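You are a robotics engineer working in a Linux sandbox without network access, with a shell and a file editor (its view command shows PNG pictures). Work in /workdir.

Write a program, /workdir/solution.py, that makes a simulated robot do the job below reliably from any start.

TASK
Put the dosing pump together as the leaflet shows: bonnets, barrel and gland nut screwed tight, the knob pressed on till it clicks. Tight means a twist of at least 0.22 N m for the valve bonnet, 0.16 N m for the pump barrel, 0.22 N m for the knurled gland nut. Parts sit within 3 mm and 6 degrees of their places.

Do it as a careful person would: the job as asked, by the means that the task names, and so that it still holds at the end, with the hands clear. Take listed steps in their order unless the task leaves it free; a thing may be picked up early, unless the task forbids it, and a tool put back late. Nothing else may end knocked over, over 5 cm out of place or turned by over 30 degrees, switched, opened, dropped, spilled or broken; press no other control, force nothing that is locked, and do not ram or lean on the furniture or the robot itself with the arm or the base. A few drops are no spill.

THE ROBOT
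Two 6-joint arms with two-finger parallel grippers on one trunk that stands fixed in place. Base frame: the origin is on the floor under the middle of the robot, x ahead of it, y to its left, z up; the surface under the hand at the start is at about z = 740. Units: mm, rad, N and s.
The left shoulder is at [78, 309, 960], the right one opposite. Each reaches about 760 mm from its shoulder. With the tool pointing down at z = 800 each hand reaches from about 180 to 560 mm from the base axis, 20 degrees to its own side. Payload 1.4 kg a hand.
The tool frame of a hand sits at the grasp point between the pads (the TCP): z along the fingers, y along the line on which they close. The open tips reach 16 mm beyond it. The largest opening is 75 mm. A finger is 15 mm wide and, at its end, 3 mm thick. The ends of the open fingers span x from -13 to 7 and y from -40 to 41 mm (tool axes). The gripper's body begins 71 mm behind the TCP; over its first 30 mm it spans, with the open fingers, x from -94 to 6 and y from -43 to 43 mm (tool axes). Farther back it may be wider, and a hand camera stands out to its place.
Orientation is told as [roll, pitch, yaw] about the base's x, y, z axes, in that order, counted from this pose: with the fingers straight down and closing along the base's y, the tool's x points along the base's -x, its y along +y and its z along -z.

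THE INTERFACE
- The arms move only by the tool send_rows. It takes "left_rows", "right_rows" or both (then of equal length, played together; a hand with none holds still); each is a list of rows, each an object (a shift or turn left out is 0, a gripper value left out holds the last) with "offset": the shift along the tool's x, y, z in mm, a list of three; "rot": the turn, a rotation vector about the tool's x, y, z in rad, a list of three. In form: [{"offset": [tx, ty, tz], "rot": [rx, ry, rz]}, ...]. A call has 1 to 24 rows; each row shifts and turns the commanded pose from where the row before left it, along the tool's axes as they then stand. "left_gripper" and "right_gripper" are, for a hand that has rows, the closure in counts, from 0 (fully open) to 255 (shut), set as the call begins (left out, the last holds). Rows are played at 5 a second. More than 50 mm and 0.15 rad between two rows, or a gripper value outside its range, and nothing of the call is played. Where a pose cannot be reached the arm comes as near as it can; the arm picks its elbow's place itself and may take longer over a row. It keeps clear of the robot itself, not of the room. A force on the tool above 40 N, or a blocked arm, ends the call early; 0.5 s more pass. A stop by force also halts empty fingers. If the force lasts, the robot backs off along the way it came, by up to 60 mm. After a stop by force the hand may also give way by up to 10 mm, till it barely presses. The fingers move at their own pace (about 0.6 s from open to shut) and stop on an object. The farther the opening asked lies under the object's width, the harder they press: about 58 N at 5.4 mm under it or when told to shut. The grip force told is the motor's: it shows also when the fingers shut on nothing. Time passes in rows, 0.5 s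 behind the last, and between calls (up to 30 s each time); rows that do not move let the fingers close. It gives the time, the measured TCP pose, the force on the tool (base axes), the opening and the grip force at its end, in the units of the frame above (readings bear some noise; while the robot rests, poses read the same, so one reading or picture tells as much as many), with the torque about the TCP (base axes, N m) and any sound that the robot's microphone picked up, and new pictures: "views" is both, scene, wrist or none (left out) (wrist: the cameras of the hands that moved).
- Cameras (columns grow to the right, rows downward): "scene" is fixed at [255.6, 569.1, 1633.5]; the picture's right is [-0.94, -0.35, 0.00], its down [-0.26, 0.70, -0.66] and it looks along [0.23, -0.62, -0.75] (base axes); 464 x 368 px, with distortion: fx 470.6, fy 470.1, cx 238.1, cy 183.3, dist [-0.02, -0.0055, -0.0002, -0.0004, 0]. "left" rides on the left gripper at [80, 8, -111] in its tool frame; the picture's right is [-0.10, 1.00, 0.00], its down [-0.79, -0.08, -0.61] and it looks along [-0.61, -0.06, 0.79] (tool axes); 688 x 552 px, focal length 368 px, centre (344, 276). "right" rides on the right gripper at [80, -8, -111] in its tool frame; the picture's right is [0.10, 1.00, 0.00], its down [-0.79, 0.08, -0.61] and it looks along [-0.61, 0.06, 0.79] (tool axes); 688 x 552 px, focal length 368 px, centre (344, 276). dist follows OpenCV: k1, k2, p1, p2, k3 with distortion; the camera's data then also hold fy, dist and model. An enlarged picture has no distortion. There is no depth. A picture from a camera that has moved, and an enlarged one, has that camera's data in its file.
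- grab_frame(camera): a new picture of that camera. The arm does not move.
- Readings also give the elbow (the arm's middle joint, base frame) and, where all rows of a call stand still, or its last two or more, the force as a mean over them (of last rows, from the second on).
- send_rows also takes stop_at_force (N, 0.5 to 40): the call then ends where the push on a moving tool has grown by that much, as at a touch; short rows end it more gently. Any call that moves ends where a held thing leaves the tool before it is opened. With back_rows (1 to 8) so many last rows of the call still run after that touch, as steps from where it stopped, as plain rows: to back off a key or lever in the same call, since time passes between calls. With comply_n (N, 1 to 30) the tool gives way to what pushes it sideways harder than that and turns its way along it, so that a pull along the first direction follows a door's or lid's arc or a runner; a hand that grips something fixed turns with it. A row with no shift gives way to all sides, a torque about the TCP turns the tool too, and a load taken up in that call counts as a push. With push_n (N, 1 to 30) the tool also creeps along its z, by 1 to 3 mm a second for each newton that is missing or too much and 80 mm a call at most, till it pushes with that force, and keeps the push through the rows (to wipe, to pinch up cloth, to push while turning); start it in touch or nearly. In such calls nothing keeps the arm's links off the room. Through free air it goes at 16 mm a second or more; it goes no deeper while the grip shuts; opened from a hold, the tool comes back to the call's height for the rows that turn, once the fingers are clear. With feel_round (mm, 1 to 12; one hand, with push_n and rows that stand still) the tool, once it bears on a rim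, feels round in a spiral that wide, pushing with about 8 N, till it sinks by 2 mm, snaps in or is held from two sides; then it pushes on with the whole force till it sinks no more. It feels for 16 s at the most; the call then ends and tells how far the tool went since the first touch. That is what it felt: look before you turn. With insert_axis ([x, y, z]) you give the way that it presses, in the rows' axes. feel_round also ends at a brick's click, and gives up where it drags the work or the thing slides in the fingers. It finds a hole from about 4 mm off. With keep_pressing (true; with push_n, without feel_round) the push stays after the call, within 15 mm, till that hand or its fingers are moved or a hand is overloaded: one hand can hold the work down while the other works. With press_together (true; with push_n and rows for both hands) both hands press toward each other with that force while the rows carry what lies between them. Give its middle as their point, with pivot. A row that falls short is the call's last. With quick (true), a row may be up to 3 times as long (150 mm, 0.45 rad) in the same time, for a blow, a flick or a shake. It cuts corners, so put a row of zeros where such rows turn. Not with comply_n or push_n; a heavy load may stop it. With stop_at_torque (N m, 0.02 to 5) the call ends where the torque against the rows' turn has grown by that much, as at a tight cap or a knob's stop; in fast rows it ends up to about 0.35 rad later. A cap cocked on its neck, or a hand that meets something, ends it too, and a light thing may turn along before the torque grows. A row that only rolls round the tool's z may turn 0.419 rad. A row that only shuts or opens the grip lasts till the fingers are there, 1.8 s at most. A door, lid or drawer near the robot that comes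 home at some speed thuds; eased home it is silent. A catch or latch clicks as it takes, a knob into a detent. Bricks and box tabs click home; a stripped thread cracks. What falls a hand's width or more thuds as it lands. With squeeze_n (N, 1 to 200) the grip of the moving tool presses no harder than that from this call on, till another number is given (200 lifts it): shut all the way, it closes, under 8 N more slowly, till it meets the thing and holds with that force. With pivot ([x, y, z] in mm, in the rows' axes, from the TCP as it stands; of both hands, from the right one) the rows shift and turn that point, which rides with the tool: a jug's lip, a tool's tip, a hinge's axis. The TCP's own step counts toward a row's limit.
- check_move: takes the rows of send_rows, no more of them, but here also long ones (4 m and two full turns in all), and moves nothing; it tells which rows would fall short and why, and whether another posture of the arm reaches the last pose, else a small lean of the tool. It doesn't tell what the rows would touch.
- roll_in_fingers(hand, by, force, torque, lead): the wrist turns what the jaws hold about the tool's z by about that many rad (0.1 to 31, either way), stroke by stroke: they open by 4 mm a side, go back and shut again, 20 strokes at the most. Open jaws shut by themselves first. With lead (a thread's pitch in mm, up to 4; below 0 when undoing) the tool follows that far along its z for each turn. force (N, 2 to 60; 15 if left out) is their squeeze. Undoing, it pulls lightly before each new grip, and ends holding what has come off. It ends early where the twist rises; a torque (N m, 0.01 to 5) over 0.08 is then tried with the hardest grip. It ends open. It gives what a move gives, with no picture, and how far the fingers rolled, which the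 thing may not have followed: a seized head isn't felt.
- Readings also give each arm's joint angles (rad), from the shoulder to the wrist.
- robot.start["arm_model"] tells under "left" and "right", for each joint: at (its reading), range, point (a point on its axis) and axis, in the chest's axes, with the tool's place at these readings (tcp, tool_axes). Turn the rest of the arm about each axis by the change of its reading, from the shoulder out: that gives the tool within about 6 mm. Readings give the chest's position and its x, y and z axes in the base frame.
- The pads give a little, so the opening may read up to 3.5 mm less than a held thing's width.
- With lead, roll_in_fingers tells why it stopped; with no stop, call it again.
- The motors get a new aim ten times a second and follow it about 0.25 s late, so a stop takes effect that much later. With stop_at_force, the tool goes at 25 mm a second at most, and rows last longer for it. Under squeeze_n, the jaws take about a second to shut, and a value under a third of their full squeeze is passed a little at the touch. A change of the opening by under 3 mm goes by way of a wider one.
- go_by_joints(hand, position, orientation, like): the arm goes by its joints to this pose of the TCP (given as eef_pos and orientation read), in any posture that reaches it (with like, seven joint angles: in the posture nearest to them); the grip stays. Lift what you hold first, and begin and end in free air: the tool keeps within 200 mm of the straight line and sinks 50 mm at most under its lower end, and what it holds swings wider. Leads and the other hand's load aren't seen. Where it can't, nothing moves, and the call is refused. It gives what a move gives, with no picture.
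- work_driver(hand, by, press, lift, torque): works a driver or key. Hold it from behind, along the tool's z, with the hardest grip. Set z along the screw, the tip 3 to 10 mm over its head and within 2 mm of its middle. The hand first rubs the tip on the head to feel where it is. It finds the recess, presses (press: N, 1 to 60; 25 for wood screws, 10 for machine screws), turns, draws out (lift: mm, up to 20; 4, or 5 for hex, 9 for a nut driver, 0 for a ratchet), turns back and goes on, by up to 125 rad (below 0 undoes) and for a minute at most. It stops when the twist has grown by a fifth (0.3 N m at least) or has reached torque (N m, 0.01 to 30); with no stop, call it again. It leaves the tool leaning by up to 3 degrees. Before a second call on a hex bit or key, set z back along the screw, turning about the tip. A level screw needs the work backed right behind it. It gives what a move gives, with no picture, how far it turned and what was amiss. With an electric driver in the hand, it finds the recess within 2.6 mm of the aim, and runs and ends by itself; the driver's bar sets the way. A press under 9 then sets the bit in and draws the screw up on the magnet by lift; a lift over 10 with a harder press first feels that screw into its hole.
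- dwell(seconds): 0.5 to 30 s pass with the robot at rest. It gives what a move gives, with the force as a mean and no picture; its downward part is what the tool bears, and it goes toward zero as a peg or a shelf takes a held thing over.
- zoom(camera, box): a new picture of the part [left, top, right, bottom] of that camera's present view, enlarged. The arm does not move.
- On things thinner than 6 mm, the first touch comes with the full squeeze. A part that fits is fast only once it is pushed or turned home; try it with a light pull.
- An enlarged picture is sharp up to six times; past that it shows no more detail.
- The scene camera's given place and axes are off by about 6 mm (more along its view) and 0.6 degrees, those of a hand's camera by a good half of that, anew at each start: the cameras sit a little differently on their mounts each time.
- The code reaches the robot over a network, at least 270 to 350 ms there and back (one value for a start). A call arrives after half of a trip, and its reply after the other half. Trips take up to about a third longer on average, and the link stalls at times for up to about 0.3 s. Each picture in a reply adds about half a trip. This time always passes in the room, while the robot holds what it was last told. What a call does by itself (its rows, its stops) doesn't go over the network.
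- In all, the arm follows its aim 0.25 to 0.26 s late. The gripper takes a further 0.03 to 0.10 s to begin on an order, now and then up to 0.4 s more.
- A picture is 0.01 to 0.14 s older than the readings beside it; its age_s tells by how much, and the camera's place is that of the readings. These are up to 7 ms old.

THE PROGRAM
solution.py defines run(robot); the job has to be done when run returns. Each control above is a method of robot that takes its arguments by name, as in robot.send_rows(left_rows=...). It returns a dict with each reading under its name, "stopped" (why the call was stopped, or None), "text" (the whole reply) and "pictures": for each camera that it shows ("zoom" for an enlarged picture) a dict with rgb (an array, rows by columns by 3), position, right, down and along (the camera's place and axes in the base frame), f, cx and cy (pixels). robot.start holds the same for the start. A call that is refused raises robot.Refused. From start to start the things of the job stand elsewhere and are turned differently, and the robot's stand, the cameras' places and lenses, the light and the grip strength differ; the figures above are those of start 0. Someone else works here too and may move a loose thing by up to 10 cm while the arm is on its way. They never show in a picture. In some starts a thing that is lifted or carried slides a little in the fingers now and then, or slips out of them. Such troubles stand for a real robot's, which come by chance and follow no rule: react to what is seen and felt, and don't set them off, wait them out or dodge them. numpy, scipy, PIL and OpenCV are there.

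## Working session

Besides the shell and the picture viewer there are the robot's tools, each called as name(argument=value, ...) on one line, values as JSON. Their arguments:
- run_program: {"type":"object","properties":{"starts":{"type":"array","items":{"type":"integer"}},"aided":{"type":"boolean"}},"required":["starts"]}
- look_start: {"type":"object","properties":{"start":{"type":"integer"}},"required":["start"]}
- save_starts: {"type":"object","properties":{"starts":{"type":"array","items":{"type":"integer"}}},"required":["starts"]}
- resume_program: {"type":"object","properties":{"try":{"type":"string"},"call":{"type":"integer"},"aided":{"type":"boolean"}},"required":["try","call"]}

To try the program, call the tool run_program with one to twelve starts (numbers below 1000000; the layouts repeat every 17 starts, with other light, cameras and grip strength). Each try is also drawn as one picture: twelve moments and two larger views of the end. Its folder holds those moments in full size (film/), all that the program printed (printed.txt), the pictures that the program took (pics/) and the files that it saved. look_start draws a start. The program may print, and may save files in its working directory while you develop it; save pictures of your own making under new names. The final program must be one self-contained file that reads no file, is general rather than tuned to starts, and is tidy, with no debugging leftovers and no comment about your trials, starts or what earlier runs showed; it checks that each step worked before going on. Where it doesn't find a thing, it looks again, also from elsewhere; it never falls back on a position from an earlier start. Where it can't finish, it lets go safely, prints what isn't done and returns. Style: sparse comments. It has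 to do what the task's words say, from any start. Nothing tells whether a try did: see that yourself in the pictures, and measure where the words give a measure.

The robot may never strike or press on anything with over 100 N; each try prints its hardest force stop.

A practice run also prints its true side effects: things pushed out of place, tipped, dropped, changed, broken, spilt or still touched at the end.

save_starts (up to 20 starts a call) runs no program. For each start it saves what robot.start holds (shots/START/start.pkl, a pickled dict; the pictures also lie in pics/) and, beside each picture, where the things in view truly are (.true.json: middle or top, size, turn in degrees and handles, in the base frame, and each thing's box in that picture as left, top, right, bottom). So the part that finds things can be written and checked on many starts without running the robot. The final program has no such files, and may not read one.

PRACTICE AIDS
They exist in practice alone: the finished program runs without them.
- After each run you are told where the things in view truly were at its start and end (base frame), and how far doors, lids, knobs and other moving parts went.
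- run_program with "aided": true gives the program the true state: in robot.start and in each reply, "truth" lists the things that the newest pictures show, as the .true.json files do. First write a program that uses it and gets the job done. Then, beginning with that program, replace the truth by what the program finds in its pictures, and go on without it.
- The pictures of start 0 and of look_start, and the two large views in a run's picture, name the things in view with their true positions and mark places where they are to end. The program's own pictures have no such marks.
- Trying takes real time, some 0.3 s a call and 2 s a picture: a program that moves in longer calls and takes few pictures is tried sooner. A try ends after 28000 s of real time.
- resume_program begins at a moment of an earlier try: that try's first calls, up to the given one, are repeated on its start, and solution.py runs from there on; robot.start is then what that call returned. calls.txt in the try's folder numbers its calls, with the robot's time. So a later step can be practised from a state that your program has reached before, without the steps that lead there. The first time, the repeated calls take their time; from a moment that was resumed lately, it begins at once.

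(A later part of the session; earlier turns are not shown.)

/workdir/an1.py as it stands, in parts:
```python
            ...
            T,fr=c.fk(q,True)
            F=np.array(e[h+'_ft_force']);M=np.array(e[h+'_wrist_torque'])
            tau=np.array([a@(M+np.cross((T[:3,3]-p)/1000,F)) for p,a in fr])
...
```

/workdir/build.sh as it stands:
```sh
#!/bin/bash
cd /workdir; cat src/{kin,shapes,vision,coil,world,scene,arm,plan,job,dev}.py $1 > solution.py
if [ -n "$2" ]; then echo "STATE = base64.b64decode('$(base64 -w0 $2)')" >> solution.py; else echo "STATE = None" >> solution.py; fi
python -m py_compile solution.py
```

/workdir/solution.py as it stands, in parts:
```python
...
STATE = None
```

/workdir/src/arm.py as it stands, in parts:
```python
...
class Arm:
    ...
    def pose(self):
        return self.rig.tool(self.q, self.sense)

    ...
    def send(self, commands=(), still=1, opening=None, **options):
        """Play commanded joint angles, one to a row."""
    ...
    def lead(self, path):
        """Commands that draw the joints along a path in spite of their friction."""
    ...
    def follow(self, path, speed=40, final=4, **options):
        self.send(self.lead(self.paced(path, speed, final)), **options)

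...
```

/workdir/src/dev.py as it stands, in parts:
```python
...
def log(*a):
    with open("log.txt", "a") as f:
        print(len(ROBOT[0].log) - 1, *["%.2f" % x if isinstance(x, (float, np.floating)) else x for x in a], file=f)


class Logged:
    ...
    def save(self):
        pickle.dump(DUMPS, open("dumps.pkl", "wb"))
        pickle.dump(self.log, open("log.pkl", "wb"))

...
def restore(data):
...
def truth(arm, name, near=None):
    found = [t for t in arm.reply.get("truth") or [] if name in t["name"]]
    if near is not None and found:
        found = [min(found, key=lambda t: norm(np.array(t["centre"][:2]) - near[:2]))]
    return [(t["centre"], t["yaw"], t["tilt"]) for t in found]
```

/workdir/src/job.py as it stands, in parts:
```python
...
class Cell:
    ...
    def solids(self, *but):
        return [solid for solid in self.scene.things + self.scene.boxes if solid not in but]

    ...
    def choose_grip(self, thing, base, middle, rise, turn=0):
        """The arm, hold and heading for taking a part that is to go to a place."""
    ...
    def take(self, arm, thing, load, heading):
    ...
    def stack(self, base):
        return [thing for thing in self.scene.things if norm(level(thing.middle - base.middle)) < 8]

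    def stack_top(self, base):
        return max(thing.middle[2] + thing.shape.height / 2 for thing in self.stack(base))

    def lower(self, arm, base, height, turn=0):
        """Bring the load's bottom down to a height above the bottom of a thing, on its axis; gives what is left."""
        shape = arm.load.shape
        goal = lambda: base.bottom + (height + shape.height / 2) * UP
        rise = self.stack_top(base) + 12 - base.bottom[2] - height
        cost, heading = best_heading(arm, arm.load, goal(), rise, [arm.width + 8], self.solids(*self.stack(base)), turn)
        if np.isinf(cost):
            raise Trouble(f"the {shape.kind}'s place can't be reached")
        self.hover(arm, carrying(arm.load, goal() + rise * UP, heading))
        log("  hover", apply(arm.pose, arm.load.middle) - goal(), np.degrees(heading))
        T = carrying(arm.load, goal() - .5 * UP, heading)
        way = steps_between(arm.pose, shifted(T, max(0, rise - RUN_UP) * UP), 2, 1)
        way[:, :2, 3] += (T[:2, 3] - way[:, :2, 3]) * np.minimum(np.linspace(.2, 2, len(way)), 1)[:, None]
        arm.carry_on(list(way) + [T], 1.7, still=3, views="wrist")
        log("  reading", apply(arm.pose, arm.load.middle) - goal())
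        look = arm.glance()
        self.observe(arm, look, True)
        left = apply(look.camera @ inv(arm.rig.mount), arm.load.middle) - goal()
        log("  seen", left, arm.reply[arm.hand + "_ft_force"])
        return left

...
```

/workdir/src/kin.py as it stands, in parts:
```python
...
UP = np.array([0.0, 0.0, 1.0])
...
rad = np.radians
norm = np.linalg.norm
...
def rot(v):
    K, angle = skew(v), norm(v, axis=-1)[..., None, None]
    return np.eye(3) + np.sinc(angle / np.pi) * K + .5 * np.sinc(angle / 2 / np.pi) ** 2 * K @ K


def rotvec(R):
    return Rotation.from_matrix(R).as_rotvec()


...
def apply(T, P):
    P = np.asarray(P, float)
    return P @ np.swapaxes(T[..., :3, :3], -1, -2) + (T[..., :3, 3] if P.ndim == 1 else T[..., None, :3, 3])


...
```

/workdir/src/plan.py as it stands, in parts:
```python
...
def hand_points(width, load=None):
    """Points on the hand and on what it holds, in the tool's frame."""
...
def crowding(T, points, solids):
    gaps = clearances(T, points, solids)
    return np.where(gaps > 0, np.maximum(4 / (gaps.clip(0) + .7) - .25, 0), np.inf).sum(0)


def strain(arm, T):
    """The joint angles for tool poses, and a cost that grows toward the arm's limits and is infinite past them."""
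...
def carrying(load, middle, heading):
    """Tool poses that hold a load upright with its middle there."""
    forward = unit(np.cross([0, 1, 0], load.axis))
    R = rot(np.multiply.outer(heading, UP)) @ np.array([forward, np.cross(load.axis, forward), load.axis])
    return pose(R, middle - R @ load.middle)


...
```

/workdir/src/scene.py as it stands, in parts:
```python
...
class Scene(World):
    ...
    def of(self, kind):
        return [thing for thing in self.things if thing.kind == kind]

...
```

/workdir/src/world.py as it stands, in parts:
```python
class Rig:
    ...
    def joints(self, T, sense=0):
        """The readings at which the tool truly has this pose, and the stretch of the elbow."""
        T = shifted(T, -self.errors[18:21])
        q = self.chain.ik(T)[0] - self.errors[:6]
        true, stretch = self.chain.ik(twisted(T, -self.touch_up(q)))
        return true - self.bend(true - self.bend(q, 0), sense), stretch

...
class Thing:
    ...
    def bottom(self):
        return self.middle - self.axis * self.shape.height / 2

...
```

```bash
cd /workdir; R=$(ls -d runs/* | tail -1); echo $R; ls $R; grep -v track $R/log.txt | cut -c1-250
```

```text
runs/015_start5
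calls.txt
dumps.pkl
film
film.png
log.pkl
log.txt
pics
printed.txt
solution.py
state_101.pkl
state_92.pkl
82 grip bonnet [400.25 383.59 774.67] 0.00 left 15.00 13.82
86   down [1.03 0.93 1.02] [-0.93  0.72 -1.25]
87   shut 28.70 49.50
90    load bonnet 0.68 [-1.77 -0.07  1.67] [-0.22 -0.62  0.06]
90   hover [-2.7  -0.16 38.59] -16.86
92   reading [ 0.32 -0.06  1.53]
92    load bonnet 0.70 [-0.9  -0.04  1.34] [-0.21 -0.23  0.06]
92   seen [ 0.85 -0.01  1.14] [0.0, 0.1, -1.1]
92 [([483.0, 179.0, 833.0], -111.0, 0)]
92 CHECKPOINT
93 [484.05 171.45 837.88] [([483.0, 179.0, 830.0], -111.0, 0)] [0.3, 0.0, -0.3]
94 [485.64 171.03 834.61] [([485.0, 178.0, 826.0], -113.0, 0)] [0.8, -0.5, 2.3]
95 [485.64 170.92 834.53] [([485.0, 178.0, 826.0], -113.0, 0)] [0.9, 0.2, 3.3]
96    turn 20.00 lag [-0.07  0.01  1.36] [-0.08 -0.31  2.96] z 834.27 [-1.4, 0.5, 2.4] [-0.03, 0.26, 0.05] []
97    turn 40.00 lag [-0.15 -0.07  1.34] [-0.03 -0.53  3.21] z 834.30 [-1.5, 0.3, 4.0] [-0.05, 0.31, 0.04] []
98    turn 60.00 lag [-0.08 -0.04  1.24] [ 0.33 -0.43  3.29] z 834.16 [-3.1, 1.1, 1.8] [-0.14, 0.0, 0.06] []
99    turn 80.00 lag [0.   0.01 1.08] [-0.04 -0.42  3.19] z 833.84 [-3.9, 0.7, 2.0] [-0.11, -0.1, 0.0] []
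100 [([485.0, 178.0, 825.0], 167.0, 0)]
101 [([485.0, 178.0, 825.0], 167.0, 0)]
101 CHECKPOINT
```

```bash
cd /workdir; export OMP_NUM_THREADS=1; cat > ex10.py <<'E'
def circling(T0, centre, angles, sink=0):
    R = rot(np.multiply.outer(-angles, UP))
    return pose(R @ T0[:3, :3], centre + R @ (T0[:3, 3] - centre) - np.multiply.outer(sink + 0 * angles, UP))


def sounds(arm):
    return [l for l in arm.reply["text"].split("\n") if not l.startswith(("left", "right", "chest", "t:"))]


def stroke(c, arm, thing, angle, press):
    T0, centre, at, step = arm.pose, thing.middle.copy(), 0, rad(30)
    while at < angle - .01:
        a = np.linspace(at, min(angle, at + step), int(step / rad(4)) + 2)[1:]
        at = a[-1]
        T = circling(T0, centre, a, press + a * 4 / 2 / np.pi)
        arm.send(arm.lead(arm.rig.joints(T)[0]), still=0)
        got = np.degrees(rotvec(arm.pose[:3, :3] @ T[-1, :3, :3].T))
        log("   turn", np.degrees(at), "lag", got, arm.pose[:3, 3] - T[-1, :3, 3], "z", arm.pose[2, 3], arm.reply[arm.hand + "_ft_force"], arm.reply[arm.hand + "_wrist_torque"], sounds(arm))
        if got[2] > 2.5:
            step = rad(3)
        if got[2] > 25:
            return True
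    return step < .1


def span(c, arm, load, middle, width, solids):
    headings = np.arctan2(*(middle[:2] - arm.chain.base)[::-1]) + rad(np.arange(-115, 116, 5.))
    T = carrying(load, middle, headings)
    cost = strain(arm, T)[1] + crowding(T, hand_points(width), solids)
    ok = headings[cost < 2.5]
    log("span", np.degrees(ok[[0, -1]]), len(ok))
    return ok[-1], ok[0]


def run(robot):
    robot = Logged(robot)
    try:
        c = restore(STATE); sc = c.scene
        loose = lambda kind: [t for t in sc.of(kind) if t.floor is not None and t.axis is UP]
        def fetch(kind, base, height, turn=0):
            thing = min(loose(kind), key=lambda t: norm(t.middle - base.middle))
            goal = base.bottom + (height + thing.shape.height / 2) * UP
            arm, load, heading = c.choose_grip(thing, base, goal, c.stack_top(base) + 12 - base.bottom[2] - height, turn)
            c.take(arm, thing, load, heading)
            return arm
        port = sc.of("port")[0]
        arm = fetch("bonnet", port, 11, rad(80))
        c.lower(arm, port, 10, rad(80))
        log(truth(arm, "bonnet", port.middle))
        stroke(c, arm, port, rad(80), 2)
        load, arm.load = arm.load, None
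        for k in range(10):
            middle = apply(arm.pose, load.middle)
            middle[:2] = port.middle[:2]
            arm.send(still=3, opening=42)
            h0, h1 = span(c, arm, load, middle, 42, c.solids(*c.stack(port)))
            now = np.arctan2(-arm.pose[0, 1], arm.pose[1, 1])
            path = arm.rig.joints(carrying(load, middle, np.linspace(now, h0, 60)))[0]
            arm.follow(path, 30, 4, still=3, views="wrist")
            log(truth(arm, "bonnet", port.middle), apply(arm.pose, load.middle) - middle)
            arm.send(still=5, opening=0)
            log("shut", arm.width, apply(arm.pose, load.middle) - middle)
            if stroke(c, arm, port, h0 - h1, 1):
                break
        arm.send(still=3, views="wrist")
        log(truth(arm, "bonnet", port.middle))
        arm.send(still=5, opening=42, views="wrist")
        log(truth(arm, "bonnet", port.middle))
    except Exception:
        print(traceback.format_exc()[-700:])
    finally:
        robot.save()
E
./build.sh ex10.py runs/014_start5/state_82.pkl
```

```text
(no output)
```

resume_program(try="014_start5", call=82, aided=true)

```text
start 5: the program ran to its end; ended at 515 s after 55 calls; force stops 0; side effects: none; picture: runs/016_start5/film.png
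truly, at the start (base frame, mm): valve seat middle [388.0, 175.0, 748.0], turned -176.0 degrees; poppet middle [642.0, 262.0, 755.0], turned 171.0 degrees; valve spring middle [501.0, 495.0, 748.0], turned 136.0 degrees; valve seat middle [353.0, 256.0, 748.0], turned -85.0 degrees; poppet middle [409.0, 104.0, 755.0], turned 44.0 degrees; valve spring middle [619.0, 216.0, 748.0], turned -110.0 degrees; seal ring middle [609.0, 94.0, 744.0], turned -166.0 degrees; piston middle [658.0, -99.0, 792.0], turned -110.0 degrees; guide bush middle [341.0, -132.0, 748.0], turned -4.0 degrees; valve bonnet middle [395.0, 389.0, 775.0], turned -81.0 degrees; valve bonnet middle [400.0, 496.0, 775.0], turned -45.0 degrees; pump barrel middle [607.0, -296.0, 780.0], turned -71.0 degrees; knurled gland nut middle [506.0, -109.0, 752.0], turned -96.0 degrees; rod knob middle [360.0, -61.0, 751.0], turned -131.0 degrees
truly, at the end (base frame, mm): poppet middle [486.0, 22.0, 806.0], turned 139.0 degrees; valve spring middle [486.0, 23.0, 822.0], turned 19.0 degrees; valve seat middle [486.0, 22.0, 796.0], turned -60.0 degrees; seal ring middle [609.0, 94.0, 744.0], turned -166.0 degrees; piston middle [658.0, -99.0, 792.0], turned -110.0 degrees; guide bush middle [341.0, -132.0, 748.0], turned -4.0 degrees; valve bonnet middle [485.0, 178.0, 818.0], turned -121.0 degrees; valve bonnet middle [400.0, 496.0, 775.0], turned -45.0 degrees; pump barrel middle [607.0, -296.0, 780.0], turned -71.0 degrees; knurled gland nut middle [506.0, -109.0, 752.0], turned -96.0 degrees; rod knob middle [360.0, -61.0, 751.0], turned -131.0 degrees; leaflet middle [814.0, 154.0, 873.0], turned -88.0 degrees
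```

```bash
cd /workdir; R=$(ls -d runs/* | tail -1); echo $R; grep -v track $R/log.txt | cut -c1-200 | sed 's/  */ /g'
```

```text
runs/016_start5
82 grip bonnet [400.25 383.59 774.67] 0.00 left 15.00 13.82
86 down [-0.41 0.83 -0.56] [0.04 0.86 0.65]
87 shut 28.60 49.70
90 load bonnet 0.68 [-1.72 -0.2 1.86] [-0.31 -0.29 0.09]
90 hover [-3.48 -0.14 43.95] -16.86
92 reading [ 1.92 -1.01 2.18]
92 load bonnet 0.70 [-0.87 -0.08 1.22] [-0.01 -0.06 0. ]
92 seen [ 2.44 -1.3 1.47] [-0.3, 0.7, -0.7]
92 [([485.0, 178.0, 828.0], -112.0, 0)]
93 turn 30.00 lag [0.04 0.06 1.38] [ 0.3 -0.41 0.69] z 836.03 [-1.5, 0.3, 0.2] [-0.03, 0.34, 0.04] []
94 turn 60.00 lag [0.05 0.02 1.27] [ 0.41 -0.48 0.67] z 835.67 [-4.4, 2.1, 0.6] [-0.08, -0.24, 0.04] []
95 turn 80.00 lag [ 0.14 -0.04 0.98] [ 0.25 -0.03 0.78] z 835.56 [-2.4, 0.3, 1.0] [0.02, 0.19, 0.05] []
96 span [-126.86 98.14] 46
98 [([485.0, 178.0, 825.0], 168.0, 0)] [-1.52 0.39 -1.53]
99 shut 27.50 [-1.42 0.29 -1.33]
100 turn 30.00 lag [-0.39 -0.23 0.55] [ 0.84 -1.07 0.9 ] z 833.79 [4.0, -0.4, 2.3] [-0.11, 0.57, 0.04] []
101 turn 60.00 lag [-0.29 -0.13 0.73] [ 1.04 -1.25 0.78] z 833.34 [4.4, -0.8, 2.7] [-0.04, 0.55, 0.07] []
102 turn 90.00 lag [-0.42 -0.3 0.52] [ 0.69 -1.59 0.56] z 832.79 [3.3, -0.4, 1.2] [-0.03, 0.38, 0.06] []
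103 turn 120.00 lag [-0.4 0.1 1.25] [-0.17 -1.73 0.22] z 832.11 [0.1, -0.6, 0.0] [-0.05, 0.09, 0.1] []
104 turn 150.00 lag [-0.54 0.13 1.27] [-0.87 -1.41 0.71] z 832.27 [-2.7, 0.9, 1.6] [-0.11, 0.01, 0.04] []
105 turn 180.00 lag [-0.11 0.5 1.22] [-1.33 -0.85 0.65] z 831.88 [-1.6, 0.1, 2.7] [0.05, 0.35, 0.05] []
106 turn 210.00 lag [-0.06 0.43 1.43] [-2.07 -0.34 0.82] z 831.71 [-3.0, 0.6, 0.9] [0.05, 0.15, 0.07] []
107 turn 225.00 lag [0.02 0.46 0.87] [-2.59 0. 0.82] z 831.55 [-1.4, -0.7, 0.8] [0.15, 0.37, 0.05] []
108 span [-126.86 98.14] 46
110 [([485.0, 178.0, 823.0], -55.0, 0)] [-1.05 1.21 -1.12]
111 shut 27.30 [-1.12 0.57 0.04]
112 turn 30.00 lag [-0.41 -0.27 0.62] [ 0.9 -0.26 0.98] z 831.27 [6.2, -1.6, 2.1] [0.17, 0.98, 0.05] []
113 turn 60.00 lag [-0.39 -0.26 0.97] [ 0.74 -0.5 0.97] z 830.92 [4.2, -0.9, 3.0] [0.09, 0.79, 0.09] []
114 turn 90.00 lag [-0.4 -0.1 1.23] [ 0.38 -1.38 0.67] z 830.29 [2.9, -0.6, 1.4] [-0.03, 0.29, 0.05] []
115 turn 120.00 lag [-0.39 0.17 0.44] [-0.18 -1.51 0.51] z 829.80 [2.3, -0.2, 2.4] [-0.06, 0.35, 0.08] []
116 turn 150.00 lag [-0.61 -0.05 1.65] [-0.87 -1.4 0.63] z 829.59 [-0.1, -0.6, 1.9] [0.08, 0.71, 0.05] []
117 turn 180.00 lag [-0.65 0.31 1.47] [-1.21 -0.71 0.63] z 829.25 [-0.2, -0.9, 1.2] [0.03, 0.38, 0.05] []
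118 turn 210.00 lag [-0.4 0.44 1.82] [-1.46 -0.12 0.78] z 829.06 [0.6, 1.0, 1.7] [0.14, 0.82, 0.05] []
119 turn 225.00 lag [-0.27 0.53 1.03] [-1.65 0.45 0.87] z 828.99 [-1.9, -0.5, 0.9] [0.13, 0.29, 0.07] []
120 span [-126.86 98.14] 46
122 [([485.0, 178.0, 821.0], 89.0, 0)] [-0.98 1.62 -2.19]
123 shut 28.20 [-0.81 0.57 0.11]
124 turn 30.00 lag [-0.35 -0.06 1.21] [ 0.44 -0.8 0.83] z 828.63 [2.3, -2.0, 1.3] [-0.12, 0.25, 0.07] []
125 turn 60.00 lag [-0.25 -0. 1.16] [ 0.68 -0.65 0.7 ] z 828.17 [1.1, -0.2, 0.8] [-0.08, -0.26, 0.05] []
126 turn 90.00 lag [-0.26 -0.09 1.27] [ 0.29 -0.98 0.65] z 827.79 [1.1, -1.3, -0.6] [-0.02, -0.17, 0.07] []
127 turn 120.00 lag [-0.24 0.1 1.19] [-0.21 -0.96 0.5 ] z 827.30 [1.9, -1.4, 0.7] [0.13, 0.24, 0.05] []
128 turn 150.00 lag [-0.41 0.04 1.39] [-0.29 -0.85 0.67] z 827.14 [-4.3, 0.3, 1.3] [-0.09, -0.26, 0.02] []
129 turn 180.00 lag [-0.15 0.33 1.11] [-0.61 -0.65 0.96] z 827.09 [-2.0, 0.7, 1.4] [-0.13, -0.12, 0.05] []
130 turn 210.00 lag [-0.05 0.43 2.6 ] [-1.15 0.44 1.04] z 826.84 [-3.3, 0.3, 0.3] [-0.04, -0.28, 0.42] []
131 turn 213.00 lag [0.15 0.64 3.62] [-1.38 0.2 1. ] z 826.76 [-3.2, 0.6, 1.1] [-0.13, -0.19, 0.66] []
132 turn 216.00 lag [-0.02 0.47 4.02] [-1.48 0.52 1.03] z 826.76 [-3.1, -1.2, 1.2] [0.03, 0.12, 0.64] []
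133 turn 219.00 lag [0.12 0.53 4.08] [-1.08 1.39 0.99] z 826.69 [-2.5, 1.0, 0.4] [-0.04, -0.03, 0.57] []
134 turn 222.00 lag [0.2 0.3 3.51] [-0.79 1.85 0.9 ] z 826.57 [-2.7, -0.3, 0.9] [0.05, 0.11, 0.5] []
135 turn 225.00 lag [0.05 0.69 3.07] [-1.04 1.41 0.92] z 826.56 [-2.6, 0.4, 1.3] [0.01, 0.04, 0.42] []
136 [([485.0, 178.0, 818.0], -121.0, 0)]
137 [([485.0, 178.0, 818.0], -121.0, 0)]
```

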